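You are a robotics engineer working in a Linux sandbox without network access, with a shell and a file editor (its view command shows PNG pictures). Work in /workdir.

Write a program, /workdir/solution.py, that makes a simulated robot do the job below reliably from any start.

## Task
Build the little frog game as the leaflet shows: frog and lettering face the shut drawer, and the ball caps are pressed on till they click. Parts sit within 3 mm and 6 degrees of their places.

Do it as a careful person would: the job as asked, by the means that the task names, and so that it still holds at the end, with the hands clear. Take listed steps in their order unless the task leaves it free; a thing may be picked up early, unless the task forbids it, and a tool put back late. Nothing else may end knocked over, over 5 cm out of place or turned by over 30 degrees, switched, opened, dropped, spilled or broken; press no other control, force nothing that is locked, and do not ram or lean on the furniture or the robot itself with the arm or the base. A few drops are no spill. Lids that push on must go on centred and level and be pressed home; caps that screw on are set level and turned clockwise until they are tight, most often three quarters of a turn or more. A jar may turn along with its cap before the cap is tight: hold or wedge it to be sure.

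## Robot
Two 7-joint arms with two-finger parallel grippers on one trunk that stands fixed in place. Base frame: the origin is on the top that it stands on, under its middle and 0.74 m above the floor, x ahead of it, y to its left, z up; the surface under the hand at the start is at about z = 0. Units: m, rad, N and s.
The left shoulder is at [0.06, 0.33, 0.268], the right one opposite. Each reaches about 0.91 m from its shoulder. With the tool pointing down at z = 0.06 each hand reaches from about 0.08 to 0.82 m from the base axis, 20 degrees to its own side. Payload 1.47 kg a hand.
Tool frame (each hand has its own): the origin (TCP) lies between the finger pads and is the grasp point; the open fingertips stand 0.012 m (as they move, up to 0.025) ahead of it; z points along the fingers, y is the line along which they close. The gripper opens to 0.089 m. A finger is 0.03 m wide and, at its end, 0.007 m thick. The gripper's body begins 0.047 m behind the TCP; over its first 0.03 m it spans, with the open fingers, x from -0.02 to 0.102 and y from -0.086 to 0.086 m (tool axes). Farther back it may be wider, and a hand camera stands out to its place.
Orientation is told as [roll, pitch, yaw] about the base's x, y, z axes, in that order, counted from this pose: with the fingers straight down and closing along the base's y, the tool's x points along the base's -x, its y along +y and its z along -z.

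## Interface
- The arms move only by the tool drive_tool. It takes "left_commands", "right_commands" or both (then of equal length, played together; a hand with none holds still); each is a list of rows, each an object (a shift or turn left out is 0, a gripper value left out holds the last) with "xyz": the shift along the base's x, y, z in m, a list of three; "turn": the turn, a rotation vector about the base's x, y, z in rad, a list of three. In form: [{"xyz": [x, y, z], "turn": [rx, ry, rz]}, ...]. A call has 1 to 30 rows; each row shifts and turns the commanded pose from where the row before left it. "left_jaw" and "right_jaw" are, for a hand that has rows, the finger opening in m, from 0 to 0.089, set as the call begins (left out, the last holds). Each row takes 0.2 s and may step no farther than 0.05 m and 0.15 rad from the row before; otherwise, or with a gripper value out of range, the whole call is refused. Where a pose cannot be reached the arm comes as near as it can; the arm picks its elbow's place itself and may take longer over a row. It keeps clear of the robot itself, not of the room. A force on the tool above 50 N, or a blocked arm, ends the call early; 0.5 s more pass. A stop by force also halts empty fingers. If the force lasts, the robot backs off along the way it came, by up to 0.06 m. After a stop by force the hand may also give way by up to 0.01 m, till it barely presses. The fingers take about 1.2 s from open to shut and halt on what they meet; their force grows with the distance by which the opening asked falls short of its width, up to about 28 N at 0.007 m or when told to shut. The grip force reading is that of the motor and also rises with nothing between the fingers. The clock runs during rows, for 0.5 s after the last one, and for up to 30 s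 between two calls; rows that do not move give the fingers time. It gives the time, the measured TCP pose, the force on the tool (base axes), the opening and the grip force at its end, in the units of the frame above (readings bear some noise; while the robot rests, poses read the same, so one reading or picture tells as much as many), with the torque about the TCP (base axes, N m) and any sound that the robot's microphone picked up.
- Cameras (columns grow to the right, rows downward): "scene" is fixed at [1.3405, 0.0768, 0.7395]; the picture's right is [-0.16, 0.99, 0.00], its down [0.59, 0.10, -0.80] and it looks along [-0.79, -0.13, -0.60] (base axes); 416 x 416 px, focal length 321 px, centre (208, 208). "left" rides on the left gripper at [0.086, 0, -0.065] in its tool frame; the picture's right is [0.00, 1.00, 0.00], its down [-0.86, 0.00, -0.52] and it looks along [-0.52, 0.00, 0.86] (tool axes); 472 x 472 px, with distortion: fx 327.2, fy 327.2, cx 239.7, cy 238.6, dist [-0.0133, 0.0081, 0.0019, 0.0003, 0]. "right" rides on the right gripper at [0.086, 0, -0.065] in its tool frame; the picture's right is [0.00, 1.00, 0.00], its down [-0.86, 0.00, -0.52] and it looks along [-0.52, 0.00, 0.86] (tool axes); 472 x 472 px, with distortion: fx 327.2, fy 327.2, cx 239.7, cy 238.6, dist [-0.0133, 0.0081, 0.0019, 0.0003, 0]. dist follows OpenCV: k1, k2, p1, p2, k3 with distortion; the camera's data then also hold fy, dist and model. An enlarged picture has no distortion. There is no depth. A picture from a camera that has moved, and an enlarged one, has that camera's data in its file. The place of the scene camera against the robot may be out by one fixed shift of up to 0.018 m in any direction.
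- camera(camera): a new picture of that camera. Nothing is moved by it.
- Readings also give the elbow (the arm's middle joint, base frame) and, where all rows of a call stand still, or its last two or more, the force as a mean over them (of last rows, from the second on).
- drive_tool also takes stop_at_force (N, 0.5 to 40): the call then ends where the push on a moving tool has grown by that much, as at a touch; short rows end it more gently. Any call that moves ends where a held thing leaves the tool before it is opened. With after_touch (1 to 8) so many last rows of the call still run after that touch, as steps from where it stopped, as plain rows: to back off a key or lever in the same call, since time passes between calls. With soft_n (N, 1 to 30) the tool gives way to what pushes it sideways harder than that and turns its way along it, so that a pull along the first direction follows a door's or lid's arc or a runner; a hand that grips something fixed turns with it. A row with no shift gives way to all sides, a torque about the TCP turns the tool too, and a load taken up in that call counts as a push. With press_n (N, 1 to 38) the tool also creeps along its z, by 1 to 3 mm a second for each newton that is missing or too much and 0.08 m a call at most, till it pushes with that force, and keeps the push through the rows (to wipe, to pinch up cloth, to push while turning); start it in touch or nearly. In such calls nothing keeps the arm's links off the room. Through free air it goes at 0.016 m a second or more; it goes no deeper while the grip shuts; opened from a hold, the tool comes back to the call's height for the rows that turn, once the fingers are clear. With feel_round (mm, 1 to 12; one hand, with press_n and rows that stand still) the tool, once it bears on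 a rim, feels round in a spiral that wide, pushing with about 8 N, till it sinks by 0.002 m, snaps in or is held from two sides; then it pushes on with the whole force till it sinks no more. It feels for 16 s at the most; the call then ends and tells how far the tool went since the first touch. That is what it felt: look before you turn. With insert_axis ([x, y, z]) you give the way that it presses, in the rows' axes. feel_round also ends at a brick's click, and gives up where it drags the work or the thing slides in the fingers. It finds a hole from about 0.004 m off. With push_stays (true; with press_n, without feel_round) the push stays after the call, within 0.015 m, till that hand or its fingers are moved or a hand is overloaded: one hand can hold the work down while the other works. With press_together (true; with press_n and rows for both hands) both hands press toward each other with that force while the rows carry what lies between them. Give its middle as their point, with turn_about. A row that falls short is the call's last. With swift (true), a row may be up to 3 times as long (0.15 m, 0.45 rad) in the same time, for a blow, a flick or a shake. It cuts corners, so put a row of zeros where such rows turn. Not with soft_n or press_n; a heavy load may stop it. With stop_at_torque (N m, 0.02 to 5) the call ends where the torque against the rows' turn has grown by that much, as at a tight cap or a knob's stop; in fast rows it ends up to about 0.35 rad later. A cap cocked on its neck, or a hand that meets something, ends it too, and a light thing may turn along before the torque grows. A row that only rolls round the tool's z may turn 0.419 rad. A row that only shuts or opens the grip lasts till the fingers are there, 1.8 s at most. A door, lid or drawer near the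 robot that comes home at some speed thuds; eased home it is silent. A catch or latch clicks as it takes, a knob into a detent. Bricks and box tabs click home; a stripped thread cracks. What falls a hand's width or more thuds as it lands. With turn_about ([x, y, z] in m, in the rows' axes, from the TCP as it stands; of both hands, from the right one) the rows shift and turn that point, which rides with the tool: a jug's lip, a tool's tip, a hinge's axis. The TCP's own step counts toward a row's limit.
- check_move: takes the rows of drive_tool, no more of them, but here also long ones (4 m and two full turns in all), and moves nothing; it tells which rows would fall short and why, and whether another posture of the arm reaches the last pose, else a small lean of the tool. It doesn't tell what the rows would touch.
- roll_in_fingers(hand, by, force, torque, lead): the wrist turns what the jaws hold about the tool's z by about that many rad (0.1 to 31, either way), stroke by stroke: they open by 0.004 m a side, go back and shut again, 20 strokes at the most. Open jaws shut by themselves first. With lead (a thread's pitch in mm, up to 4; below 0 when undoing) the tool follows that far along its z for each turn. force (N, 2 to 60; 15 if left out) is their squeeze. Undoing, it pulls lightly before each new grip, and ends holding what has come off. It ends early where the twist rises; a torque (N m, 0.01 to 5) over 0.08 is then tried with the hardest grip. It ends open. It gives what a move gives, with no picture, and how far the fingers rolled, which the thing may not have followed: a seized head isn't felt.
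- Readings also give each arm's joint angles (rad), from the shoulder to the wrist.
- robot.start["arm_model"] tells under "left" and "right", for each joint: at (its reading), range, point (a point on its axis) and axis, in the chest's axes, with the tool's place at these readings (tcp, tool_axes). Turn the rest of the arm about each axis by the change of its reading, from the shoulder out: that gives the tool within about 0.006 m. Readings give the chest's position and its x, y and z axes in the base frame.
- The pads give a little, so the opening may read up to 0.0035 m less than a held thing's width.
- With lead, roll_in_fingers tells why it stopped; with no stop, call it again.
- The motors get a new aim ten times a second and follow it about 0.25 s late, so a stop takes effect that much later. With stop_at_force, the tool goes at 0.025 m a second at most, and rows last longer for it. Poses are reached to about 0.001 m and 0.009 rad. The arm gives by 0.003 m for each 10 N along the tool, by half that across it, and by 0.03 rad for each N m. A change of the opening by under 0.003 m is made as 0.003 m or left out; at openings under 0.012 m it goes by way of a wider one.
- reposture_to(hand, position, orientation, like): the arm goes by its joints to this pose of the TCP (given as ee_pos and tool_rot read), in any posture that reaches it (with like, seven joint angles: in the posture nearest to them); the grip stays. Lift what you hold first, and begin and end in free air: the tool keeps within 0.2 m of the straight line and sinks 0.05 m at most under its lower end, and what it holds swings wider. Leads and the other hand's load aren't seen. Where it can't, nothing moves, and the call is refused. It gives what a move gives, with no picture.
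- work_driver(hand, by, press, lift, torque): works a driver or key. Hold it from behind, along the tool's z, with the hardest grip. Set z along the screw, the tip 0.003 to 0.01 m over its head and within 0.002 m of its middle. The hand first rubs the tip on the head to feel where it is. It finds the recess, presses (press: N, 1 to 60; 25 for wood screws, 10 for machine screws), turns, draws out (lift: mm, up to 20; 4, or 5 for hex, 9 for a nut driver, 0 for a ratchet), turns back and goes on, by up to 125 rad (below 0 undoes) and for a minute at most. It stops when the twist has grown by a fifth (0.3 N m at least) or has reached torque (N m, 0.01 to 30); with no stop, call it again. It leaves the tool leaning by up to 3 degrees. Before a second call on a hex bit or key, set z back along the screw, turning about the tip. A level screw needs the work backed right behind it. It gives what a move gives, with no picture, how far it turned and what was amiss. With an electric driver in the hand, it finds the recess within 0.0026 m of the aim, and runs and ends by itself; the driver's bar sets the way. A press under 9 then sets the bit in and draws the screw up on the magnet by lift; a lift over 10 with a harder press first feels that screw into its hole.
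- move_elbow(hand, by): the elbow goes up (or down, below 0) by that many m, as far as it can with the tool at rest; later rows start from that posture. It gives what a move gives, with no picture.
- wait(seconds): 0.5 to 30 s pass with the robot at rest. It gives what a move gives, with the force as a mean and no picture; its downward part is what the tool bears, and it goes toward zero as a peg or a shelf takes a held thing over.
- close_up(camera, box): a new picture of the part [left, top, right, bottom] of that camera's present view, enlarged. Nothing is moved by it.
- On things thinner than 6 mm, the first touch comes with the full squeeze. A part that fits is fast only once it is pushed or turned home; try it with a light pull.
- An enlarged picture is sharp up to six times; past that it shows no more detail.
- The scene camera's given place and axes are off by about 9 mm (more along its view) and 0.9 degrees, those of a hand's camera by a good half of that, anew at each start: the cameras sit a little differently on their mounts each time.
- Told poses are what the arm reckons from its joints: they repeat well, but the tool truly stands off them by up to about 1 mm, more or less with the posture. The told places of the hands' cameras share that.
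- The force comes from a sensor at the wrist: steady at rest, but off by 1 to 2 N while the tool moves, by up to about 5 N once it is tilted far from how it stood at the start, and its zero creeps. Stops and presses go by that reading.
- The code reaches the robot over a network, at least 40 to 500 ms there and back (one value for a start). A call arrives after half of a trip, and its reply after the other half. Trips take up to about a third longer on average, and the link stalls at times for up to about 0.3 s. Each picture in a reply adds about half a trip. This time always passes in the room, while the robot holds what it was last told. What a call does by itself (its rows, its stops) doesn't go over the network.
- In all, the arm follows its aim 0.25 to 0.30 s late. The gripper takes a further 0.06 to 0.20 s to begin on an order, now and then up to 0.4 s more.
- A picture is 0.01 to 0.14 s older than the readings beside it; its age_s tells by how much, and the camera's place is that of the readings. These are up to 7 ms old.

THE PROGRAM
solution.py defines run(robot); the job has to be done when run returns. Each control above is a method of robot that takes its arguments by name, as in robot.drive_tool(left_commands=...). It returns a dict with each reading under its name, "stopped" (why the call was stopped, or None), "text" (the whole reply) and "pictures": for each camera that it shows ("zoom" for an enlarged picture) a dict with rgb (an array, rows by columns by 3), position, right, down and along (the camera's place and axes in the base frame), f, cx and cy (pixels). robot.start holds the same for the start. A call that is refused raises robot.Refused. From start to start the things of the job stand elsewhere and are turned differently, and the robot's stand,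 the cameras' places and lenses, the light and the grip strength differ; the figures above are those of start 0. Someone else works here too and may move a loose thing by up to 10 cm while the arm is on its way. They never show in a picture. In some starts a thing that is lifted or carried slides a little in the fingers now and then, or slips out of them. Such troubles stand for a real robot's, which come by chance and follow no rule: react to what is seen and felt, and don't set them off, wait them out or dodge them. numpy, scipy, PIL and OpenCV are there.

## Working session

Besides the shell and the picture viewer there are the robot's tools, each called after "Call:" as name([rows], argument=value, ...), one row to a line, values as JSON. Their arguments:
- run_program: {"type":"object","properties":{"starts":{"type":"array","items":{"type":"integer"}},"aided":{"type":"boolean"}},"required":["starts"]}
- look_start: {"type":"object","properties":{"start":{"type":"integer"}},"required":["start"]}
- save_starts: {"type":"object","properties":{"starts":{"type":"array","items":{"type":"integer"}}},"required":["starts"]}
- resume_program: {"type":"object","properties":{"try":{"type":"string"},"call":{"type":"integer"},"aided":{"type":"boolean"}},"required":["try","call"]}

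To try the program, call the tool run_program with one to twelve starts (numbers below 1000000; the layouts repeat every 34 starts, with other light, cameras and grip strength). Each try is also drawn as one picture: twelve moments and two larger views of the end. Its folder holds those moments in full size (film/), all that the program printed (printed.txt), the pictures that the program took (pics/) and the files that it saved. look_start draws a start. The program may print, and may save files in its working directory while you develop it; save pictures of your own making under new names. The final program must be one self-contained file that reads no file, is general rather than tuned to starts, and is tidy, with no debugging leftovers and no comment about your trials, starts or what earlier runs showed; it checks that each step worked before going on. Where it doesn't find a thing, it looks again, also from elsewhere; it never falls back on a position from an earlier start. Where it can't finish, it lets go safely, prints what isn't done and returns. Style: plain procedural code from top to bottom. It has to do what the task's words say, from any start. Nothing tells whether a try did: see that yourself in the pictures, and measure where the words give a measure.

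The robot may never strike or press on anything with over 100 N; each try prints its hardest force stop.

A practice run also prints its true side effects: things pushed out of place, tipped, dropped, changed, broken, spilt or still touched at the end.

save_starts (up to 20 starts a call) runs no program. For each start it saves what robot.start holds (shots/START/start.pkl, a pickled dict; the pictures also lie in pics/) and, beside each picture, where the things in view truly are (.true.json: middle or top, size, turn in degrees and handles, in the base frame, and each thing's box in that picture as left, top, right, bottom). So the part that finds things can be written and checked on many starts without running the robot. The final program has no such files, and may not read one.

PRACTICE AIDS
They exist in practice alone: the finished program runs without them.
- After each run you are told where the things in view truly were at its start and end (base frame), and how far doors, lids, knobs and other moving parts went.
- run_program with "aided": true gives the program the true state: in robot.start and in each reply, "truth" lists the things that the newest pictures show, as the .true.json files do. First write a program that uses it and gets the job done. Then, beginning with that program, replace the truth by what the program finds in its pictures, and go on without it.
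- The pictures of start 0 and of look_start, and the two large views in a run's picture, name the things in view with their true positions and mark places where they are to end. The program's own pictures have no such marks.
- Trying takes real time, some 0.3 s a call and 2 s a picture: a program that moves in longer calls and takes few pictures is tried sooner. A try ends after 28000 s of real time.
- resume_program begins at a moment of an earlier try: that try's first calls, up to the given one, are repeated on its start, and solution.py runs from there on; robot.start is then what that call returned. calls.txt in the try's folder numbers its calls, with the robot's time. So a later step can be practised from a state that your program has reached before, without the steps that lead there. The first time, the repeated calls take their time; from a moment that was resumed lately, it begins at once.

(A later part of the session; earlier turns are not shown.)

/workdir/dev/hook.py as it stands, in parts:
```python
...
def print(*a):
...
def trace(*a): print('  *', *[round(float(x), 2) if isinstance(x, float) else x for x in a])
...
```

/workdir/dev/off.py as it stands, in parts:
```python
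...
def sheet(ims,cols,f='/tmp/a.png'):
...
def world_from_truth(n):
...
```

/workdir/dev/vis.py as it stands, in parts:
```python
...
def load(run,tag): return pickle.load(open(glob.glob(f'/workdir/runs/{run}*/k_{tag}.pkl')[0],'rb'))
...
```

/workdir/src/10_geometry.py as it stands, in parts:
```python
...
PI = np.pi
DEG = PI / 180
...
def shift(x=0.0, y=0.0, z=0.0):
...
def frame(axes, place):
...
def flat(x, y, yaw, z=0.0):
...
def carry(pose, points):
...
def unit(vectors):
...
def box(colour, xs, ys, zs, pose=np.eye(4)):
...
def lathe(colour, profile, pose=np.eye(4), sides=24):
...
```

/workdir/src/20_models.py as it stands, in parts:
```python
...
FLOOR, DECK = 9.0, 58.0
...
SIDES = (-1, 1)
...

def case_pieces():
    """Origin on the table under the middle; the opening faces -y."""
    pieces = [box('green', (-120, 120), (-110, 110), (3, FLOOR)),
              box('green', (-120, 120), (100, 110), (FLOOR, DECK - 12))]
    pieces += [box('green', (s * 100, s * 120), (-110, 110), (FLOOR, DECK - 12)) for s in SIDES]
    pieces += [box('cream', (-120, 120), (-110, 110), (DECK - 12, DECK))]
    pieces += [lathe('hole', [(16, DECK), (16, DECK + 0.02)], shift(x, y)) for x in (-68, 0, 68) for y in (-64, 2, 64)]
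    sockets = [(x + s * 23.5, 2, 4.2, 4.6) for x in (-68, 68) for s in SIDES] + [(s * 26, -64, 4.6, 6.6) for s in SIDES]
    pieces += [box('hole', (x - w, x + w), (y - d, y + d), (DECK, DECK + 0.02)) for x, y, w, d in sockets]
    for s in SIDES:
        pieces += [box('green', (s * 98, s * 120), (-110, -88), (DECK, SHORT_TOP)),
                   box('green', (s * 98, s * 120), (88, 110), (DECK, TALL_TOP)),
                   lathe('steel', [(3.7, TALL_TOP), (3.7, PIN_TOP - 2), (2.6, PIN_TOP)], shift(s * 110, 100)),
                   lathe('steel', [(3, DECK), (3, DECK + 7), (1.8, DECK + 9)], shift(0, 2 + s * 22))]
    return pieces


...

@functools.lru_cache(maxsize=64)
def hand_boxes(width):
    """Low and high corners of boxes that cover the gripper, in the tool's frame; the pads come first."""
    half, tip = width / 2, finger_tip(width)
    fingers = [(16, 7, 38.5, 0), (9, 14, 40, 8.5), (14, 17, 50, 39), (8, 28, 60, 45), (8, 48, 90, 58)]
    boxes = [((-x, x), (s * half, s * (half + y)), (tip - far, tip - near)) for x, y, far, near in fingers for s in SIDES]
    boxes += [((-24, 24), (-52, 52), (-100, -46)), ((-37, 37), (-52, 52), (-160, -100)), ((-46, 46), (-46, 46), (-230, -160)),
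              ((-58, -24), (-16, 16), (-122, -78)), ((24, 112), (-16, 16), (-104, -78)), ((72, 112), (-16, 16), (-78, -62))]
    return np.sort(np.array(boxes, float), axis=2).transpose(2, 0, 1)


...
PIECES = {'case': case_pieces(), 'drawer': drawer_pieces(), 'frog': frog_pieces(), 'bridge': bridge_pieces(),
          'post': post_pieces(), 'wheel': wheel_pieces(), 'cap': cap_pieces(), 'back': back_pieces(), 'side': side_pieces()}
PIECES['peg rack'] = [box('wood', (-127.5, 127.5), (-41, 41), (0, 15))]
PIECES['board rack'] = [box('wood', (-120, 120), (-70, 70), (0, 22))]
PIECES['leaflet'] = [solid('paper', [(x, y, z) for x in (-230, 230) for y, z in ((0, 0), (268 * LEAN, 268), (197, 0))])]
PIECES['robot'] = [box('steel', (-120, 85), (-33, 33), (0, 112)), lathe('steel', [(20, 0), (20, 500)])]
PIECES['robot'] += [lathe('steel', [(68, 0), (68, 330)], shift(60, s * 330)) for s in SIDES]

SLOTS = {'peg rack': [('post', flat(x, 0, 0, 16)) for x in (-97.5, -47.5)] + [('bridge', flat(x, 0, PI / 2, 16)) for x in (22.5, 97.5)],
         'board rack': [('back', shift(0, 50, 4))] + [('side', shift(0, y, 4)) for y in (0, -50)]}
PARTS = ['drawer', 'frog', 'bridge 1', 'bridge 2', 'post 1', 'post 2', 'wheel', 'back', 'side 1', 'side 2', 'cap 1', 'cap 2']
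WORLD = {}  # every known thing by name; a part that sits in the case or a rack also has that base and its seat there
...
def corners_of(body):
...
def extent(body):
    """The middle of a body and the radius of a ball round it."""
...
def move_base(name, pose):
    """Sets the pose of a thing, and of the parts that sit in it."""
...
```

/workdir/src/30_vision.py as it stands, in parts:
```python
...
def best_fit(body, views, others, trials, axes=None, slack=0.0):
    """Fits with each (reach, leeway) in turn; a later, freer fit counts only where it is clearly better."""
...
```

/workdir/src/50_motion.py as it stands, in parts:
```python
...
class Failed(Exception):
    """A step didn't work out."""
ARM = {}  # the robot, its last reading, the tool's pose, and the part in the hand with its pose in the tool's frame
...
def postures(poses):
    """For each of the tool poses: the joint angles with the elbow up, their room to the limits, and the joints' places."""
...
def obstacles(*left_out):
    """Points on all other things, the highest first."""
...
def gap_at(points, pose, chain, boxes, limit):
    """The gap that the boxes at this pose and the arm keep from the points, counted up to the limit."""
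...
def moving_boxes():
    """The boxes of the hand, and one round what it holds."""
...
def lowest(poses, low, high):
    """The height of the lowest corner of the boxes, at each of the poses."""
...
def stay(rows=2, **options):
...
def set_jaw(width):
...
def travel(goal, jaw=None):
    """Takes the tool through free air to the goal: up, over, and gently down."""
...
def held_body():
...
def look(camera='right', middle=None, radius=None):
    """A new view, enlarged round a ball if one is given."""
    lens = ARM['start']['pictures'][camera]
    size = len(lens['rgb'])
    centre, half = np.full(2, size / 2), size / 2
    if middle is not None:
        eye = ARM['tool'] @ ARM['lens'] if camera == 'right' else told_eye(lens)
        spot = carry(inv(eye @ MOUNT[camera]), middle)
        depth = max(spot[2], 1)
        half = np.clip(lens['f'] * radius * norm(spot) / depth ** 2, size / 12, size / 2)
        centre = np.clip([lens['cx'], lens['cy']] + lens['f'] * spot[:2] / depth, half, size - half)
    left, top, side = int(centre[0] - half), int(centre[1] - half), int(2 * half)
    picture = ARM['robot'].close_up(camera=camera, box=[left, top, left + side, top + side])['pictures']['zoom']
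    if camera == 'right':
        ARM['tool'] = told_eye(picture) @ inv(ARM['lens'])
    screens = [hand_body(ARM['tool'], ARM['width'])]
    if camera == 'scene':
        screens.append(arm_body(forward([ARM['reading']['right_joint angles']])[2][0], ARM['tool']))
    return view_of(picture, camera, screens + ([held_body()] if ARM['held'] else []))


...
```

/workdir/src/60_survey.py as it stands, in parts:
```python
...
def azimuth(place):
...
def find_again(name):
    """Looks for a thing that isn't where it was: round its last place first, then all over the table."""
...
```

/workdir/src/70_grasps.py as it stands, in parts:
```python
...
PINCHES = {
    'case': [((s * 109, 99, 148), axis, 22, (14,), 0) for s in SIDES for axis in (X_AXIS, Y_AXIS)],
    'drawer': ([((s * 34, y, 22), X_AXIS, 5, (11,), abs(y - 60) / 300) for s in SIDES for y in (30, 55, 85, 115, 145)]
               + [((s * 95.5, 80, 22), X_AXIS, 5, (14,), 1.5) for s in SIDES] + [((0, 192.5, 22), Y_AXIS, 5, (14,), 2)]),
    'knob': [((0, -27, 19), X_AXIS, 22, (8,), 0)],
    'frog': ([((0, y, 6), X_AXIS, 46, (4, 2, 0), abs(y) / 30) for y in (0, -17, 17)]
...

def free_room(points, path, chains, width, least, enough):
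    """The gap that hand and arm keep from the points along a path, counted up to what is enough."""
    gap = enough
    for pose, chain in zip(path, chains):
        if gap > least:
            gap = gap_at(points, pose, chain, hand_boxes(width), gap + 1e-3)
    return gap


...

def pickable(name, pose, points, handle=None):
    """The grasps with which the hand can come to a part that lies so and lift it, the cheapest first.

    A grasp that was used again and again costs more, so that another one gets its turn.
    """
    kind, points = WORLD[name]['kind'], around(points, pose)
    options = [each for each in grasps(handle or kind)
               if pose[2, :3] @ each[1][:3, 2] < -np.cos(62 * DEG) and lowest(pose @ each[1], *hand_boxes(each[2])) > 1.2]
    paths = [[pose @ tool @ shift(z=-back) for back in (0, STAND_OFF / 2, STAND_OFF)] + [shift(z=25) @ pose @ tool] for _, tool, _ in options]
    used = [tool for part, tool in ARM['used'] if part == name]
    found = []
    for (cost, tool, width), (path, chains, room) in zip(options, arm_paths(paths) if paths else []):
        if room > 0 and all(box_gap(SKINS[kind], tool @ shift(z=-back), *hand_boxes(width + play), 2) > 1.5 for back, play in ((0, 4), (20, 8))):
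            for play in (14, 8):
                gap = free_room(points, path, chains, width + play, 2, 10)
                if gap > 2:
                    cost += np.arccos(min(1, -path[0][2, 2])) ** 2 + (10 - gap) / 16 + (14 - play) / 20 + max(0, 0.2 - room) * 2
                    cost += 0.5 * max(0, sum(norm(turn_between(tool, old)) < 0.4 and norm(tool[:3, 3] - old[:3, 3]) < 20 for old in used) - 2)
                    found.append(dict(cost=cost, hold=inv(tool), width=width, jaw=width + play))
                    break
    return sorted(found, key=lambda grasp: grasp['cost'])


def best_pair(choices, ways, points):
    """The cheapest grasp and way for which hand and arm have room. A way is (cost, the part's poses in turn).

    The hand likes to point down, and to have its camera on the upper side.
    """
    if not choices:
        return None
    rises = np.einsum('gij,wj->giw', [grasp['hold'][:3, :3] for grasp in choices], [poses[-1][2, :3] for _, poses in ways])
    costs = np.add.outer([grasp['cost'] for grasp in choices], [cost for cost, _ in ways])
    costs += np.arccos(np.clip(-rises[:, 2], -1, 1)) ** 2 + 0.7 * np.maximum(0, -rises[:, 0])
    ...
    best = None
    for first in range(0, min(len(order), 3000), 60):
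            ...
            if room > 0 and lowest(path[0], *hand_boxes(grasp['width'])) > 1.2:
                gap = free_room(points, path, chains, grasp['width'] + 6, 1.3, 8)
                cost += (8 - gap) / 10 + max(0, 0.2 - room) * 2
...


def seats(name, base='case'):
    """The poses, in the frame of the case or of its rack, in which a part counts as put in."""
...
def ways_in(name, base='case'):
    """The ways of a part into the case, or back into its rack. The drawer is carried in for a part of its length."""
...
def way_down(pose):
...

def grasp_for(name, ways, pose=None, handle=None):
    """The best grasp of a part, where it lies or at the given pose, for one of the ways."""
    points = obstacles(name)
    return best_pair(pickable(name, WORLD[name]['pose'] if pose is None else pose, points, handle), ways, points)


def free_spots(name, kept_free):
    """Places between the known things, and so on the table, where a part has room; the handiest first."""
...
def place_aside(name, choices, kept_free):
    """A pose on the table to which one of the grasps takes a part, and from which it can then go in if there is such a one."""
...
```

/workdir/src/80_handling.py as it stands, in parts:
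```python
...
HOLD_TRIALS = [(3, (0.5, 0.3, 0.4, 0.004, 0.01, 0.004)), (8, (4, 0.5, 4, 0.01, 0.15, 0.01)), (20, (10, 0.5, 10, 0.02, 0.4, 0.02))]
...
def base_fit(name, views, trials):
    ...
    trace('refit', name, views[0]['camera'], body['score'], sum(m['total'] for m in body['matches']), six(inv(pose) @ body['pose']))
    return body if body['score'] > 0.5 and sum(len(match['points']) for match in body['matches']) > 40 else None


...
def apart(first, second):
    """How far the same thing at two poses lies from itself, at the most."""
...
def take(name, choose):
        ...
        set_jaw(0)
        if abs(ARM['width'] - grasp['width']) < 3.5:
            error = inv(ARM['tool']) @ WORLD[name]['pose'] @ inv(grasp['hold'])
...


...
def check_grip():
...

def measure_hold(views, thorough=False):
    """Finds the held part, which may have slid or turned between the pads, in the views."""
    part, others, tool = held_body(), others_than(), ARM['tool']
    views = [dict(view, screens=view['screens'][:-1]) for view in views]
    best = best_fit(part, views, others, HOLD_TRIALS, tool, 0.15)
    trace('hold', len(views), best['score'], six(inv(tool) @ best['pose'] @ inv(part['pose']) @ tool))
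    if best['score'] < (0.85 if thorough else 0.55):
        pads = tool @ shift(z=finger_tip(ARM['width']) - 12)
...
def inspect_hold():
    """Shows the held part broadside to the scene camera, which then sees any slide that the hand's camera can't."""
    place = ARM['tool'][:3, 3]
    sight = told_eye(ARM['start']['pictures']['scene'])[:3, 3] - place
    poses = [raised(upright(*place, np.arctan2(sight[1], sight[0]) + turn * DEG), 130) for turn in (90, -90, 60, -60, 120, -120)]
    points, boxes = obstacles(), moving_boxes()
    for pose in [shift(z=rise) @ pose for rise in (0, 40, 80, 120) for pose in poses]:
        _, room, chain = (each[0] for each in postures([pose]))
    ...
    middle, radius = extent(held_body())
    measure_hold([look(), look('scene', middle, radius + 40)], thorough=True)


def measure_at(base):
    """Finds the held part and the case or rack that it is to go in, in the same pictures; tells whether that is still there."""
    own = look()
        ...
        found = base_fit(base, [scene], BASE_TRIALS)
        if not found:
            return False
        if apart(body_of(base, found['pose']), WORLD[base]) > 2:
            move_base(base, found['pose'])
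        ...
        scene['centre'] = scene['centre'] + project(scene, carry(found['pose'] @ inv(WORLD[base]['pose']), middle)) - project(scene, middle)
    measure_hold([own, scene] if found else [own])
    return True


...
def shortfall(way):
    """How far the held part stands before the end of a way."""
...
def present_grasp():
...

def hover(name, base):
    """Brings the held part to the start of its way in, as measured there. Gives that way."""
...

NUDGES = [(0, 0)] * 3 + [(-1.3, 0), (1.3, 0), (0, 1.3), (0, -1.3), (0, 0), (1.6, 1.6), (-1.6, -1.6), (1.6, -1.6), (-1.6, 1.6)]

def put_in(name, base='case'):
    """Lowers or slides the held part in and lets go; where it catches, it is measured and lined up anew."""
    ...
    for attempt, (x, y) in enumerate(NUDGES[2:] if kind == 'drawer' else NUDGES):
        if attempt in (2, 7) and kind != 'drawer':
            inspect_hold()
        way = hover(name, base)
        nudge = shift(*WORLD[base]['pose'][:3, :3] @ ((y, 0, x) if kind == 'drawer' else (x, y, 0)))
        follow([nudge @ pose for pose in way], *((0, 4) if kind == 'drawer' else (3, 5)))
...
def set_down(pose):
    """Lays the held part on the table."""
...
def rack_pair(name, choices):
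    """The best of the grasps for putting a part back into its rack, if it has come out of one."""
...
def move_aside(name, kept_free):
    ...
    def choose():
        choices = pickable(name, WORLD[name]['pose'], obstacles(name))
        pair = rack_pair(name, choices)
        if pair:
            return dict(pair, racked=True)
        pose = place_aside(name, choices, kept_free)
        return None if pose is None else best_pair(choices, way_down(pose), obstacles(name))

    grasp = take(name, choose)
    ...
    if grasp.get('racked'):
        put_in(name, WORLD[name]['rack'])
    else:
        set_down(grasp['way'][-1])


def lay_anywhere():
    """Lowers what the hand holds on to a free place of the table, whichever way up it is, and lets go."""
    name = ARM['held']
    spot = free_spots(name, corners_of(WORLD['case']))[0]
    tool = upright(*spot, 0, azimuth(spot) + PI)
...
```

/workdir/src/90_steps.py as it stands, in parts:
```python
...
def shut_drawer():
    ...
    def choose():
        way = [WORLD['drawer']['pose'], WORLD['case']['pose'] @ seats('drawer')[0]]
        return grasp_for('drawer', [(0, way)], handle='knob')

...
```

```bash
cd /workdir; cp -r src backup/src_v2a; cat > /tmp/p.py <<'E'
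import re
def sub(f,a,b,n=1):
    s=open('src/'+f).read();assert s.count(a)>=1,(f,a);assert n==0 or s.count(a)==n,(f,a,s.count(a));open('src/'+f,'w').write(s.replace(a,b))
E
cat > /tmp/x.py <<'E'
exec(open('/tmp/p.py').read())
f='20_models.py'
sub(f,'''def case_pieces():''','''def sockets(height, places):
    """Square holes in a top at that height, each given by its x, y and half sizes."""
    return [box('hole', (x - w, x + w), (y - d, y + d), (height, height + 0.02)) for x, y, w, d in places]


def case_pieces():''')
sub(f,'''    sockets = [(x + s * 23.5, 2, 4.2, 4.6) for x in (-68, 68) for s in SIDES] + [(s * 26, -64, 4.6, 6.6) for s in SIDES]
    pieces += [box('hole', (x - w, x + w), (y - d, y + d), (DECK, DECK + 0.02)) for x, y, w, d in sockets]
''','''    pieces += sockets(DECK, [(x + s * 23.5, 2, 4.2, 4.6) for x in (-68, 68) for s in SIDES] + [(s * 26, -64, 4.6, 6.6) for s in SIDES])
''')
sub(f,'''PIECES['peg rack'] = [box('wood', (-127.5, 127.5), (-41, 41), (0, 15))]
PIECES['board rack'] = [box('wood', (-120, 120), (-70, 70), (0, 22))]
''','''PIECES['peg rack'] = [box('wood', (-125, 125), (-40, 40), (0, 16.5))] + sockets(16.5, [(x, 0, 4.6, 6.6) for x in (-95, -45)])
PIECES['peg rack'] += sockets(16.5, [(x, s * 23.5, 4.6, 4.2) for x in (25, 100) for s in SIDES])
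PIECES['board rack'] = [box('wood', (-120, 120), (-70, 70), (0, 22))] + sockets(22, [(0, y, 104.5, 3.6) for y in (-50, 0, 50)])
''')
sub(f,"for x in (-97.5, -47.5)] + [('bridge', flat(x, 0, PI / 2, 16)) for x in (22.5, 97.5)]","for x in (-95, -45)] + [('bridge', flat(x, 0, PI / 2, 16)) for x in (25, 100)]")
sub(f,"PIECES['robot'] += [lathe('steel', [(68, 0), (68, 330)], shift(60, s * 330)) for s in SIDES]","PIECES['robot'] += [lathe('steel', [(68, 0), (68, height)], shift(60, y)) for y, height in ((-330, 330), (330, 580))]")
sub(f,'''@functools.lru_cache(maxsize=64)
def hand_boxes(width):
    """Low and high corners of boxes that cover the gripper, in the tool's frame; the pads come first."""''','''@functools.lru_cache(maxsize=64)
def hand_boxes(width, play=0):
    """Low and high corners, in the tool's frame, of boxes that cover the gripper as it opens from this width by the play."""''')
sub(f,"(s * half, s * (half + y))","(s * half, s * (half + play / 2 + y))")
f='70_grasps.py'
sub(f,"def free_room(points, path, chains, width, least, enough):","def free_room(points, path, chains, boxes, least, enough):")
sub(f,"gap_at(points, pose, chain, hand_boxes(width), gap + 1e-3)","gap_at(points, pose, chain, boxes, gap + 1e-3)")
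sub(f,"free_room(points, path, chains, width + play, 2, 10)","free_room(points, path, chains, hand_boxes(width, play), 2, 10)")
sub(f,"free_room(points, path, chains, grasp['width'] + 6, 1.3, 8)","free_room(points, path, chains, hand_boxes(grasp['width'], 6), 1.3, 8)")
f='80_handling.py'
sub(f,"for match in body['matches']) > 40","for match in body['matches']) > 30")
sub(f,'''def measure_hold(views, thorough=False):
    """Finds the held part, which may have slid or turned between the pads, in the views."""''','''def measure_hold(views, trials=HOLD_TRIALS, enough=0.55):
    """Finds the held part, which may have slid or turned between the pads; short of a good enough fit, it searches widely."""''')
sub(f,"best = best_fit(part, views, others, HOLD_TRIALS, tool, 0.15)","best = best_fit(part, views, others, trials, tool, 0.15)")
sub(f,"if best['score'] < (0.85 if thorough else 0.55):","if best['score'] < enough:")
sub(f,"    place = ARM['tool'][:3, 3]\n","    place = WORLD['case']['pose'][:3, 3]\n")
sub(f,"for rise in (0, 40, 80, 120) for pose in poses]","for rise in (0, 40, 80, 120) for pose in poses]")
sub(f,"radius + 40)], thorough=True)","radius + 40)], enough=0.85)")
sub(f,'''def measure_at(base):
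    """Finds the held part and the case or rack that it is to go in, in the same pictures; tells whether that is still there."""''','''def views_at(base):
    """Views of the held part at the case or rack that it is to go in, lined up with that; none if that has gone."""''')
sub(f,"        if not found:\n            return False\n","        if not found:\n            return []\n")
sub(f,"    measure_hold([own, scene] if found else [own])\n    return True\n","    return [own, scene] if found else [own]\n")
s=open('src/'+f).read();a=s.index('def hover(');b=s.index('NUDGES =')
s=s[:a]+'''def hover(name, base, inspected):
    """Brings the held part to the start of its way in, as measured there. Gives that way.

    A flat part may be seen only edge on there, so a seeming slide is checked broadside.
    """
    for _ in range(6):
        pair = best_pair([present_grasp()], ways_in(name, base), obstacles())
        if not pair:
            raise Failed(f'the {name} has no way in as it is held')
        planned = WORLD[base]['pose']
        travel(pair['way'][0] @ inv(ARM['hold']))
        views = views_at(base)
        if not views:
            find_again(base)
            continue
        before = held_body()
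        measure_hold(views, *((HOLD_TRIALS[:1], 0.35) if inspected else ()))
        way = [WORLD[base]['pose'] @ inv(planned) @ pose for pose in pair['way']]
        if not inspected and before['kind'] not in ('drawer', 'cap') and apart(before, held_body()) > 4:
            inspect_hold()
            inspected = True
        elif apart(held_body(), dict(before, pose=way[0])) < 9:
            return way
    raise Failed(f'the {name} could not be lined up')


def press_cap(way):
    """Presses the held cap on to its pin; tells whether it clicked. One that stays silent is let settle and gripped anew."""
    down = [0, 0, -1]
    if shortfall(way) > 3 and 'snap' not in ARM['heard']:
        stay(2, press_n=18, feel_round=5, insert_axis=down)
    for force in (12, 20, 28, 38, 1, 20, 38):
        if 'snap' not in ARM['heard'] and shortfall(way) < 3:
            stay(8, press_n=force, insert_axis=down)
            if force == 1:
                set_jaw(ARM['width'] + 6)
                set_jaw(0)
            check_grip()
    trace('pressed', shortfall(way), ARM['heard'])
    return 'snap' in ARM['heard']


'''+s[b:]
open('src/'+f,'w').write(s)
sub(f,'''        if attempt in (2, 7) and kind != 'drawer':
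            inspect_hold()
        way = hover(name, base)
''','''        inspected = attempt in (1, 4, 8) and kind != 'drawer'
        if inspected:
            inspect_hold()
        way = hover(name, base, inspected)
''')
f='50_motion.py'
sub(f,'''    picture = ARM['robot'].close_up(camera=camera, box=[left, top, left + side, top + side])['pictures']['zoom']
''','''    reply = ARM['robot'].close_up(camera=camera, box=[left, top, left + side, top + side])
    picture = reply['pictures']['zoom']
    ARM['heard'] += reply.get('heard') or ''
''')
E
python /tmp/x.py; grep -n "free_room\|hand_boxes" src/75_lane.py; cat src/75_lane.py; cat dev/cover.py
```

```text
115:            good &= [gap_at(points, tool, chain, hand_boxes(grasp['jaw']), 20) > 15 for tool, chain in zip(tools, chains)]


# ---------------------------------------------------------------- making room for the drawer

def patch(xs, ys):
    """Points all over a level rectangle."""
    spans = [np.linspace(*ends, int(np.ptp(ends) / 22) + 2) for ends in (xs, ys)]
    return np.array(list(itertools.product(*spans, [0])))


FOOTPRINT = patch((-120, 120), (-110, 110))
LANE = np.vstack([patch((-108, 108), (-326, -110)), patch((-11, 11), (-350, -326))])  # what the drawer sweeps on its way in


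def gaps_to(names, area, offsets, yaws):
    """The gap between the named things and an area of the case, for each turn and each shift of the case."""
    cell, middle = 4.0, WORLD['case']['pose'][:2, 3]
    free = np.ones((320, 320), bool)
    for name in names:
        for piece in WORLD[name]['pieces']:
            ring = cv2.convexHull(np.round((carry(WORLD[name]['pose'], piece['corners'])[:, :2] - middle) / cell + 160).astype(np.int32))
            cv2.fillConvexPoly(free.view(np.uint8), ring, 0)
    distance = ndimage.distance_transform_edt(free).T * cell if not free.all() else np.full(free.shape, 999.0)
    cells = [np.round((offsets[..., None, :] + carry(flat(0, 0, yaw), area)[:, :2]) / cell + 160).astype(int) for yaw in yaws]
    return np.array([distance[each[..., 0], each[..., 1]].min(-1) for each in cells])


def cheapest_walks(weights):
    """Walks over a grid of turns and shifts from its middle: the cost of each cell, and the cell before it."""
    numbers = np.arange(weights.size).reshape(weights.shape)
    starts, ends, costs = [], [], []
    for step in set(itertools.product((-1, 0, 1), repeat=3)) - {(0, 0, 0)}:
        here, there = (tuple(slice(max(0, -s * k), size - max(0, s * k)) for k, size in zip(step, weights.shape)) for s in (1, -1))
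        starts.append(numbers[here].ravel())
        ends.append(numbers[there].ravel())
        costs.append(weights[there].ravel() * norm(np.multiply(step, (1.3, 1, 1))))
    graph = sparse.csr_matrix((np.concatenate(costs), (np.concatenate(starts), np.concatenate(ends))))
    return sparse.csgraph.dijkstra(graph, indices=weights.size // 2, return_predecessors=True)


def plan_lane():
    """Finds a pose of the case, its present one if that will do, at which the drawer can go in.

    Gives the case's poses on the way there, and the small parts that have to make room.
    """
    case = WORLD['case']['pose']
    small = [name for name in PARTS[1:] if not WORLD[name].get('base') and not WORLD[name].get('lost')]
    fixed = [name for name in WORLD if name not in PARTS + ['case']]
    offsets, yaws = level_grid((0, 0, 0), 180, 10)[..., :2], yaw_of(case) + np.arange(-36, 37) * 5 * DEG
    poses = lambda numbers: [flat(*case[:2, 3] + offsets[i, j], yaws[k]) for k, i, j in zip(*np.unravel_index(numbers, swept.shape))]
    swept, lane = gaps_to(fixed + ['drawer'], FOOTPRINT, offsets, yaws), gaps_to(fixed, LANE, offsets, yaws)
    start = swept.size // 2
    weights = 1 + 3 * np.maximum(0, 3 - swept / 10) ** 2 + 1000 * (swept < min(16, swept.flat[start]))
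    weights += 3 * (gaps_to(small, FOOTPRINT, offsets, yaws) < 20)
    costs, before = cheapest_walks(weights)
    costs = costs.reshape(swept.shape) + sum(15 * (gaps_to([name], LANE, offsets, yaws) < 12) for name in small)
    costs += np.maximum(0, 35 - lane) + np.maximum(0, 40 - swept) / 2
    for point, least, most in (((0, -240, 0), 280, 680), ((-110, 100, 0), 240, 690), ((110, 100, 0), 240, 690)):
        places = case[:2, 3] + offsets + np.array([carry(flat(0, 0, yaw), point)[:2] for yaw in yaws])[:, None, None]
        radius = norm(places - ARM['shoulder'][:2], axis=-1)
        costs += np.maximum(0, np.maximum(least + 30 - radius, radius - most + 30)) ** 2 / 40
    staying = costs.flat[start] - 60 if lane.flat[start] >= 8 else np.inf
    costs[lane < 20] = np.inf
    costs.flat[start] = staying
    choices, refused = pickable('drawer', WORLD['drawer']['pose'], obstacles('drawer')), []
    for goal in np.argsort(costs, axis=None)[:20000]:
        cell = np.array(np.unravel_index(goal, costs.shape))
        if costs.flat[goal] > 1000 or len(refused) > 40:
            break
        if any(abs(cell - other).max() < 3 for other in refused):
            continue
        numbers = [goal]
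        while numbers[0] != start:
            numbers.insert(0, before[numbers[0]])
        path = poses(numbers)
        area = spatial.cKDTree(swept_area(path)[:, :2])
        in_way = [name for name in small if area.query(corners_of(WORLD[name])[:, :2])[0].min() < (16 if goal == start else 26)]
        move_base('case', path[-1])
        grasp = best_pair(choices, ways_in('drawer'), obstacles('drawer', *in_way))
        move_base('case', case)
        if grasp and (goal == start or grasp['cost'] < 4):
            return path, in_way
        refused.append(cell)
    raise Failed('there is no room to slide the drawer in')


def swept_area(path):
    """Points all over where the case goes on its path, and the drawer after it."""
    return np.vstack([carry(pose, FOOTPRINT) for pose in path[1:]] + [carry(path[-1], LANE)])


def strokes_along(path, post):
    """Poses of the case along a path, shuffled to and fro in line with the post by which it is held.

    A grip on a post can't twist the heavy case while it stands, but it can while it slides.
    """
    opposite, along, poses = -post * [1, 1, 0], unit(post * [1, 1, 0]), []
    for first, second in zip(path, path[1:]):
        turn = turn_between(first, second)[2]
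        count = int(max(abs(turn) / (1.25 * DEG), norm(np.cross(carry(inv(first) @ second, opposite) - opposite, along)) / 2.5) + 0.99)
        for share in np.linspace(0, 1, max(count, 1) + 1)[1:]:
            pose = flat(*first[:2, 3] + share * (second - first)[:2, 3], yaw_of(first) + share * turn)
            poses.append(pose @ shift(*along * (6 if len(poses) % 2 else -6)))
    return poses + [path[-1]]


def walking_grasp(path):
    """The grasp on a tall post that follows the most of the path, with that part of the path."""
    points, best = obstacles('case'), None
    for grasp in pickable('case', WORLD['case']['pose'], points):
        if grasp['hold'][2, 2] < -0.99:
            tools = [pose @ inv(grasp['hold']) for pose in path]
            joints, room, chains = postures(tools)
            good = (room > 0.08) & (abs(np.diff(joints[:, 6], prepend=joints[0, 6])) < 1)
            good &= [gap_at(points, tool, chain, hand_boxes(grasp['jaw']), 20) > 15 for tool, chain in zip(tools, chains)]
            count = np.argmin(np.r_[good, False])
            if count > 1 and (not best or (count, room[:count].min()) > best['worth']):
                best = dict(grasp, worth=(count, room[:count].min()), path=path[:count])
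    return best
exec(open('/workdir/dev/off.py').read())
def stable(kind):
    ps=PIECES[kind];vol=np.array([spatial.ConvexHull(p['corners']).volume for p in ps]);c=sum(v*p['middle'] for v,p in zip(vol,ps))/vol.sum()
    pts=corners_of(body_of(kind,np.eye(4)));h=spatial.ConvexHull(pts);out=[]
    for s,e in zip(h.simplices,h.equations):
        d=-(e[:3]@c+e[3]);q=c+d*e[:3];A=np.vstack([pts[s].T,np.ones(3)]);w=np.linalg.lstsq(A,np.r_[q,1],rcond=None)[0]
        if w.min()>-1e-6 and all(-e[:3]@o[0]<.97 for o in out): out.append((-e[:3],d))
    return out
if __name__=='__main__' and len(sys.argv)==1:
    for k in ('frog','bridge','post','wheel'): print(k,[(u.round(2).tolist(),round(d,1)) for u,d in stable(k)])
else:
  rng=np.random.default_rng(int(sys.argv[3]) if len(sys.argv)>3 else 0)
  name=sys.argv[1].replace('_',' ');kind=name.split()[0]
  ups={'cap':[X_AXIS],'post':[X_AXIS,Y_AXIS],'bridge':[Y_AXIS],'wheel':[Z_AXIS]}.get(kind) or [u for u,d in stable(kind) if u[2]<.95]
  for it in range(int(sys.argv[2])):
    n=int(rng.integers(34));world_from_truth(n)
    for k,b in list(WORLD.items()):
        if b['kind'] in('post','bridge','back','side'):
            r='peg rack' if b['kind'] in('post','bridge') else 'board rack';st=inv(WORLD[r]['pose'])@b['pose'];b.update(base=r,seat=st,rack=r,slot=st)
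    try: f=f'/tmp/lane{n}.pkl';path,inway=pickle.load(open(f,'rb'))
    except Exception: path,inway=plan_lane();pickle.dump((path,inway),open(f,'wb'))
    for k in inway:
        if k!=name: WORLD[k]['lost']=True
    for k in PARTS[:PARTS.index(name)]: WORLD[k].update(base='case',seat=seats(k)[0],lost=False)
    move_base('case',path[-1]);a=WORLD[name]['pose'][:3,3];b=(path[-1]@seats(name)[0])[:3,3];WORLD[name]['base']=None
    pts=obstacles(name);tree=spatial.cKDTree(pts)
    while 1:
        p=a+(b-a)*rng.uniform(0,1)+rng.normal(0,50,3);p[2]=0;up=ups[rng.integers(len(ups))];lv=levels(p,ground_for(name))
        pose=flat(p[0],p[1],rng.uniform(0,7),lv)@resting(kind,up);sk=carry(pose,SKINS[kind])
        if lv<60 and tree.query(sk[sk[:,2]>lv+4])[0].min()>3 and np.ptp(levels(sk,ground_for(name)))<1: break
    gap=spatial.cKDTree(pts[pts[:,2]>lv+3]).query(sk)[0].min()
    WORLD[name]['pose']=pose;t=time.time();ch=pickable(name,pose,pts);g=best_pair(ch,ways_in(name),pts);res='direct %.1f w%g'%(g['cost'],g['width']) if g else None
    if not g:
        g=rack_pair(name,ch);res='rack %.1f w%g'%(g['cost'],g['width']) if g else None
    if not g:
        q=place_aside(name,ch,corners_of(WORLD['case']));res='NONE' if q is None else 'aside up %s then %s'%(q[2,:3].round(1),bool(grasp_for(name,ways_in(name),q)))
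    print(n,name,'up',up.round(1),'lv %.0f gap %.0f r %.0f n %d'%(lv,gap,norm(p[:2]-ARM['shoulder'][:2]),len(ch)),res,'%.0fs'%(time.time()-t),flush=True)
```

```bash
cd /workdir; ls /tmp/lane*.pkl | wc -l; cat > /tmp/x.py <<'E'
exec(open('dev/off.py').read())
ims=[]
for n in range(34):
    world_from_truth(n)
    f=f'/tmp/lane{n}.pkl'
    try: path,inway=pickle.load(open(f,'rb'))
    except Exception: continue
    move_base('case',path[-1]);im=np.full((300,300,3),255,np.uint8)
    P=lambda p:np.round(np.c_[150-(p[:,1]+100)/4,270-p[:,0]/4]).astype(np.int32)
    cv2.circle(im,tuple(P(ARM['shoulder'][None])[0].tolist()),180,(200,200,200),1);cv2.circle(im,tuple(P(ARM['shoulder'][None])[0].tolist()),60,(200,200,200),1)
    for k,b in WORLD.items():
        col={'case':(0,120,0),'cap':(0,0,255),'wheel':(200,0,200),'frog':(0,220,0),'leaflet':(150,150,150),'peg rack':(255,100,0),'board rack':(0,200,220),'drawer':(180,200,220)}.get(b['kind'])
        if col: cv2.fillConvexPoly(im,cv2.convexHull(P(corners_of(b))),col)
    cv2.line(im,*map(tuple,P(carry(path[-1],[(-110,100,0),(110,100,0)])).tolist()),(0,255,255),3);cv2.putText(im,str(n),(3,15),0,.5,(0,0,0));ims.append(im)
sheet(ims[:20],5)
E
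python /tmp/x.py
```

```text
24
```

View /tmp/a.png

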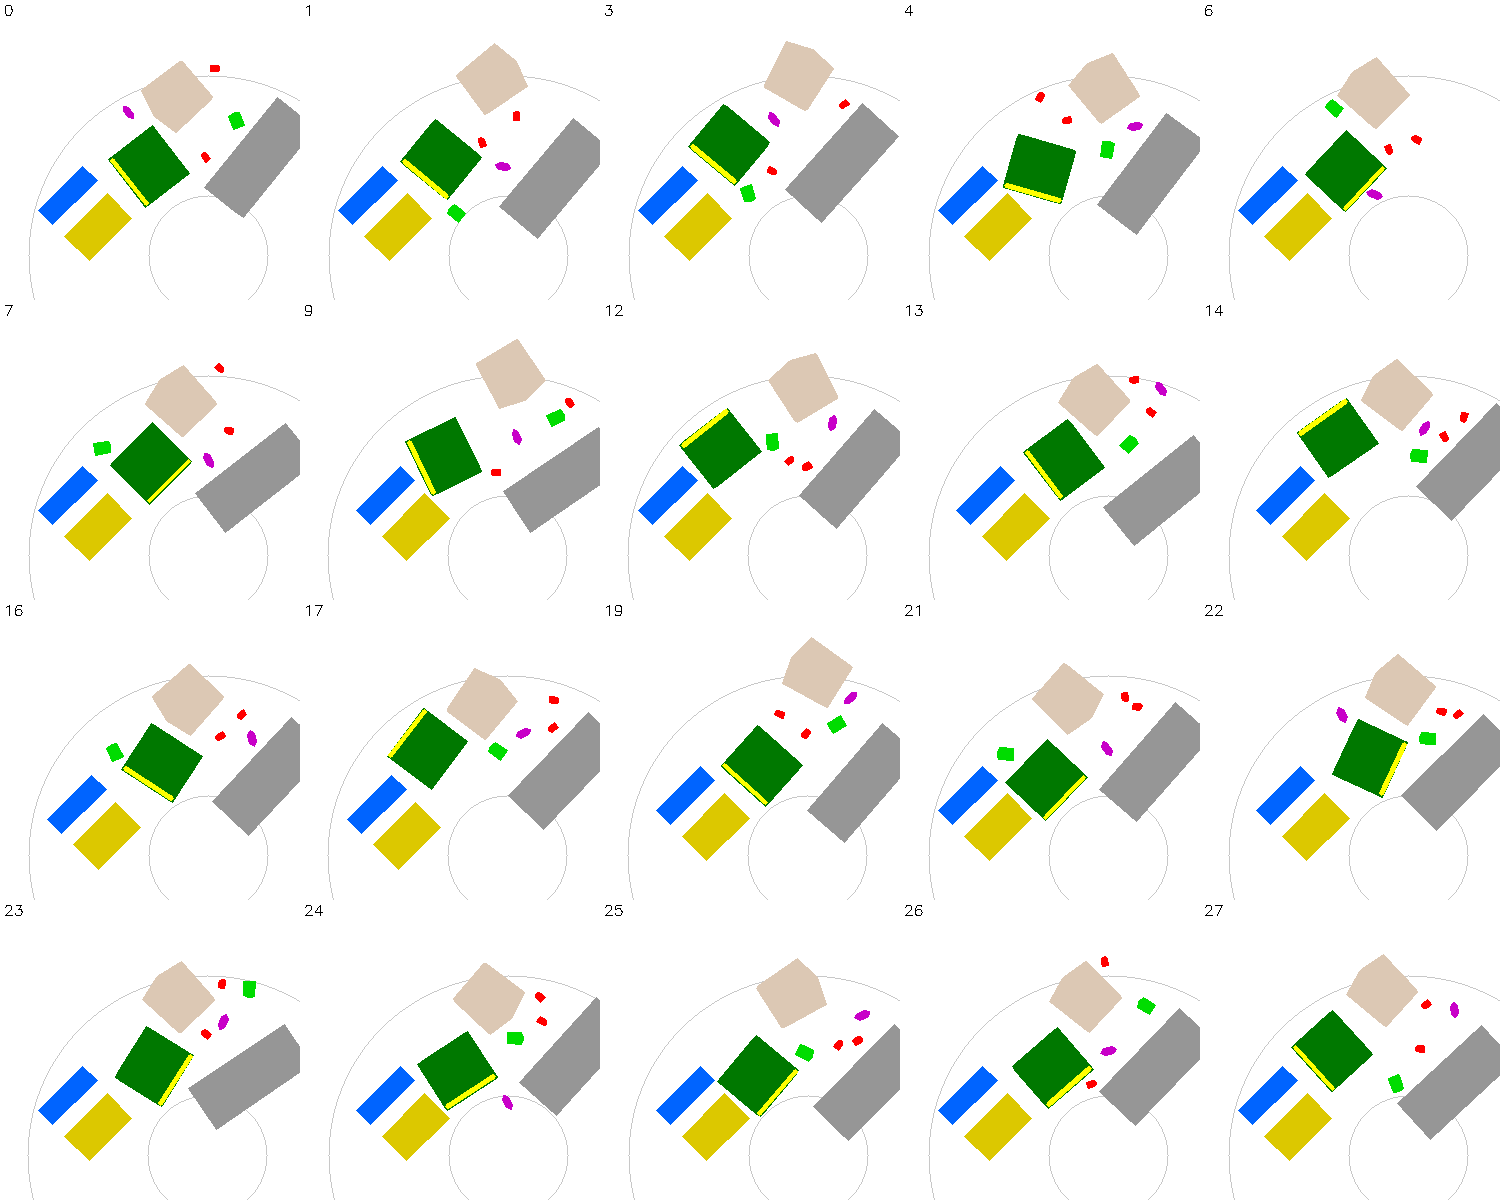

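```bash
cd /workdir; cat > /tmp/x.py <<'E'
exec(open('/tmp/p.py').read())
f='70_grasps.py'
sub(f,'''@functools.lru_cache
def grasps(handle):
    """All the ways to lay the fingers on a part: (cost, the tool's pose in the part's frame, width)."""
    found = []
    for point, axis, width, bites, cost in PINCHES[handle]:
        start = frame(np.c_[np.roll(axis, -1), axis, np.roll(axis, 1)], point)
''','''def rough_pinches(body):
    """Pinches across a part as it lies, from every side. They do for moving it, but it may turn as the fingers shut."""
    middle, pinches = extent(body)[0], []
    for yaw in range(0, 180, 15):
        across = inv(flat(*middle[:2], yaw * DEG, middle[2])) @ body['pose']
        spans = corners_of(dict(body, pose=across))[:, 0]
        point = carry(inv(across), ((spans.min() + spans.max()) / 2, 0, 0))
        pinches += [(point, across[0, :3], np.ptp(spans), (9, 5, 2), np.ptp(spans) / 40)] * int(np.ptp(spans) < 75)
    return pinches


def grasps(pinches):
    """All the ways to lay the fingers on a part: (cost, the tool's pose in the part's frame, width)."""
    found = []
    for point, axis, width, bites, cost in pinches:
        across = unit(np.cross(axis, np.eye(3)[np.argmin(abs(axis))]))
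        start = frame(np.c_[across, axis, np.cross(across, axis)], point)
''')
sub(f,"def pickable(name, pose, points, handle=None):","def pickable(name, pose, points, pinches=None):")
sub(f,"grasps(handle or kind)","grasps(PINCHES[kind] if pinches is None else pinches)")
sub(f,"def grasp_for(name, ways, pose=None, handle=None):","def grasp_for(name, ways, pose=None, pinches=None):")
sub(f,"else pose, points, handle), ways, points)","else pose, points, pinches), ways, points)")
sub('90_steps.py',"handle='knob'","pinches=PINCHES['knob']")
f='80_handling.py'
sub(f,"if abs(ARM['width'] - grasp['width']) < 3.5:","if grasp.get('rough') and ARM['width'] > 8:\n            grasp['width'] = ARM['width']\n        if abs(ARM['width'] - grasp['width']) < 3.5:")
sub(f,'''        choices = pickable(name, WORLD[name]['pose'], obstacles(name))
        pair = rack_pair(name, choices)
        if pair:
            return dict(pair, racked=True)
        pose = place_aside(name, choices, kept_free)
        return None if pose is None else best_pair(choices, way_down(pose), obstacles(name))
''','''        body, points = WORLD[name], obstacles(name)
        choices = pickable(name, body['pose'], points)
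        pair = rack_pair(name, choices)
        if pair:
            return dict(pair, racked=True)
        pose = place_aside(name, choices, kept_free)
        if pose is not None:
            return best_pair(choices, way_down(pose), points)
        return next((dict(rough, rough=True) for rough in pickable(name, body['pose'], points, rough_pinches(body))), None)
''')
sub(f,'''        put_in(name, WORLD[name]['rack'])
    else:
        set_down(grasp['way'][-1])


def lay_anywhere():''','''        put_in(name, WORLD[name]['rack'])
    elif grasp.get('rough'):
        lay_anywhere(kept_free)
        find_again(name)
    else:
        set_down(grasp['way'][-1])


def lay_anywhere(kept_free=None):''')
sub(f,"free_spots(name, corners_of(WORLD['case']))[0]","free_spots(name, corners_of(WORLD['case']) if kept_free is None else kept_free)[0]")
sub(f,'''def measure_hold(''','''def carry_round(place):
    """Carries the held part low and round the case, on the robot's side, to beside a place.

    A cap that fell on the deck could roll into a hole.
    """
    middle, start = WORLD['case']['pose'][:3, 3] * [1, 1, 0], ARM['tool']
    first, last = (complex(*point[:2] - middle[:2]) for point in (start[:3, 3], place))
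    turn = np.angle(last / first)
    rings = []
    for sweep in (turn, turn - np.sign(turn) * 2 * PI)[:1 + int(abs(turn) > PI / 4)]:
        shares = np.linspace(0, 1, 3 + int((200 * abs(sweep) + abs(abs(first) - 200)) / 30))
        ring = (200 + (abs(first) - 200) * (1 - shares) ** 3) * np.exp(1j * (np.angle(first) + sweep * shares))
        rings.append(middle + np.c_[ring.real, ring.imag, 0 * shares])
    ring = min(rings, key=lambda each: norm(each[:, :2] - ARM['shoulder'][:2], axis=1).max() + len(each))
    points, boxes = obstacles(), moving_boxes()
    poses = [flat(*spot[:2], azimuth(spot) - azimuth(ring[0]), 50 - lowest(start, *boxes)) @ shift(*-ring[0]) @ start for spot in ring]
    rises = []
    for pose in poses:
        levels = np.arange(0, 250, 25)
        _, rooms, chains = postures([shift(z=rise) @ pose for rise in levels])
        clear = [room > 0 and gap_at(points, shift(z=rise) @ pose, chain, boxes, 30) > 25 for rise, room, chain in zip(levels, rooms, chains)]
        if not clear[-1]:
            break
        rises.append(levels[-np.argmin(clear[::-1] + [False])])
    trace('round', len(poses), rises)
    if len(rises) > 2:
        rises = ndimage.grey_dilation(rises, structure=[-70, -35, 0, 0, 0, -35, -70], mode='nearest')
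        if drive([shift(z=rise) @ pose for rise, pose in zip(rises, poses)]):
            raise Failed(f"the hand was {ARM['reading']['stopped']}")


def measure_hold(''')
E
python /tmp/x.py
cat > /tmp/x.py <<'E'
exec(open('dev/off.py').read())
trace=lambda *a:None
ims=[]
for n in range(34):
    try: path,inway=pickle.load(open(f'/tmp/lane{n}.pkl','rb'))
    except Exception: continue
    if len(ims)==20: break
    world_from_truth(n)
    for k in PARTS[:-2]: WORLD[k].update(base='case',seat=seats(k)[0],lost=False)
    move_base('case',path[-1]);im=np.full((300,300,3),255,np.uint8)
    P=lambda p:np.round(np.c_[150-(p[:,1]+100)/3.2,270-p[:,0]/3.2]).astype(np.int32)
    for k,b in WORLD.items():
        col={'case':(0,120,0),'cap':(0,0,255),'leaflet':(150,150,150),'peg rack':(255,100,0),'board rack':(0,200,220)}.get(b['kind'])
        if col: cv2.fillConvexPoly(im,cv2.convexHull(P(corners_of(b))),col)
    cv2.line(im,*map(tuple,P(carry(path[-1],[(-110,100,0),(110,100,0)])).tolist()),(0,255,255),3);cv2.putText(im,str(n),(3,15),0,.5,(0,0,0));ims.append(im)
    for k in PARTS[-2:]:
        if k in inway: continue
        g=grasp_for(k,ways_in(k))
        if not g: print(n,k,'no direct grasp');continue
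        ARM.update(held=k,hold=g['hold'],width=g['width'],tool=shift(z=25)@WORLD[k]['pose']@inv(g['hold']))
        def drive(poses):
            Q=np.array(poses)[:,:3,3];j=postures([ARM['tool']]+poses)[0];print(n,k,len(Q),'z',Q[::2,2].round().astype(int),'dj7 %.2f'%abs(np.diff(j[:,6])).max(),'%.1fs'%(time.time()-t))
            for q,p in zip(Q,P(Q)): cv2.circle(im,tuple(p.tolist()),2 if k[-1]=='1' else 1,(int(q[2]),0,255-int(q[2])),-1)
        t=time.time();carry_round(g['way'][0][:3,3]);ARM['held']=None
sheet(ims,5)
E
timeout 570 python /tmp/x.py
```

```text
0 cap 2 no direct grasp
3 cap 2 34 z [105 165 215 215 265 265 265 265 205 190 155  90  90  90 120 190 215] dj7 0.20 0.7s
6 cap 1 8 z [155 215 215 215] dj7 0.11 0.3s
6 cap 2 16 z [201 226 226 191 176 176 191 226] dj7 0.00 0.5s
7 cap 1 9 z [155 215 215 215 215] dj7 0.14 0.3s
7 cap 2 28 z [ 95  95  95 120 170 220 220 245 245 245 220 220 220 220] dj7 0.14 0.4s
9 cap 2 24 z [126 126 101 141 176 226 226 191 176 176 191 226] dj7 0.00 0.8s
12 cap 1 25 z [ 88  88  88  88  88  88 138 138 103  88  88 178 213] dj7 0.11 0.5s
12 cap 2 9 z [88 88 88 88 88] dj7 0.03 0.2s
13 cap 1 27 z [ 90  90  90  90 140 140 165 165 165 190 190 190 240 240] dj7 0.12 0.7s
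13 cap 2 35 z [ 88  88  88 138 163 163 163 163 163 188 213 213 143  88  88 203 238 238] dj7 0.07 0.8s
14 cap 1 32 z [ 88  88  88  88  88  88  88  88 113 113  88  88  93 163 188 188] dj7 0.07 0.6s
14 cap 2 21 z [ 88  88  88  88  88  88 128 188 213 238 238] dj7 0.02 0.5s
16 cap 1 20 z [ 88  88  88  88  88 113 163 163 213 238] dj7 0.07 0.4s
17 cap 2 21 z [ 88  88  88  88 113 138 138 138 163 188 188] dj7 0.05 0.6s
21 cap 1 16 z [ 88  88  88  88 178 238 238 238] dj7 0.06 0.3s
21 cap 2 14 z [ 90 105 165 215 240 245 315] dj7 0.02 0.3s
22 cap 1 9 z [128 188 188 213 213] dj7 0.07 0.3s
22 cap 2 19 z [120 190 215 215 240 240 240 215 215 215] dj7 0.07 0.6s
23 cap 1 6 z [163 213 238] dj7 0.05 0.2s
24 cap 1 14 z [ 76  76  81 151 176 226 226] dj7 0.00 0.3s
25 cap 1 9 z [ 88 168 238 238 238] dj7 0.02 0.2s
25 cap 2 23 z [ 88 113 138 138 138 113 118 188 188 188 188 213] dj7 0.02 0.6s
26 cap 1 no direct grasp
27 cap 1 23 z [ 90  90  90  90  90  90  90  90 120 205 240 240] dj7 0.25 0.5s
27 cap 2 27 z [ 88  88  88  88  88 128 178 213 213 143  88  88 178 213] dj7 0.06 0.6s
```

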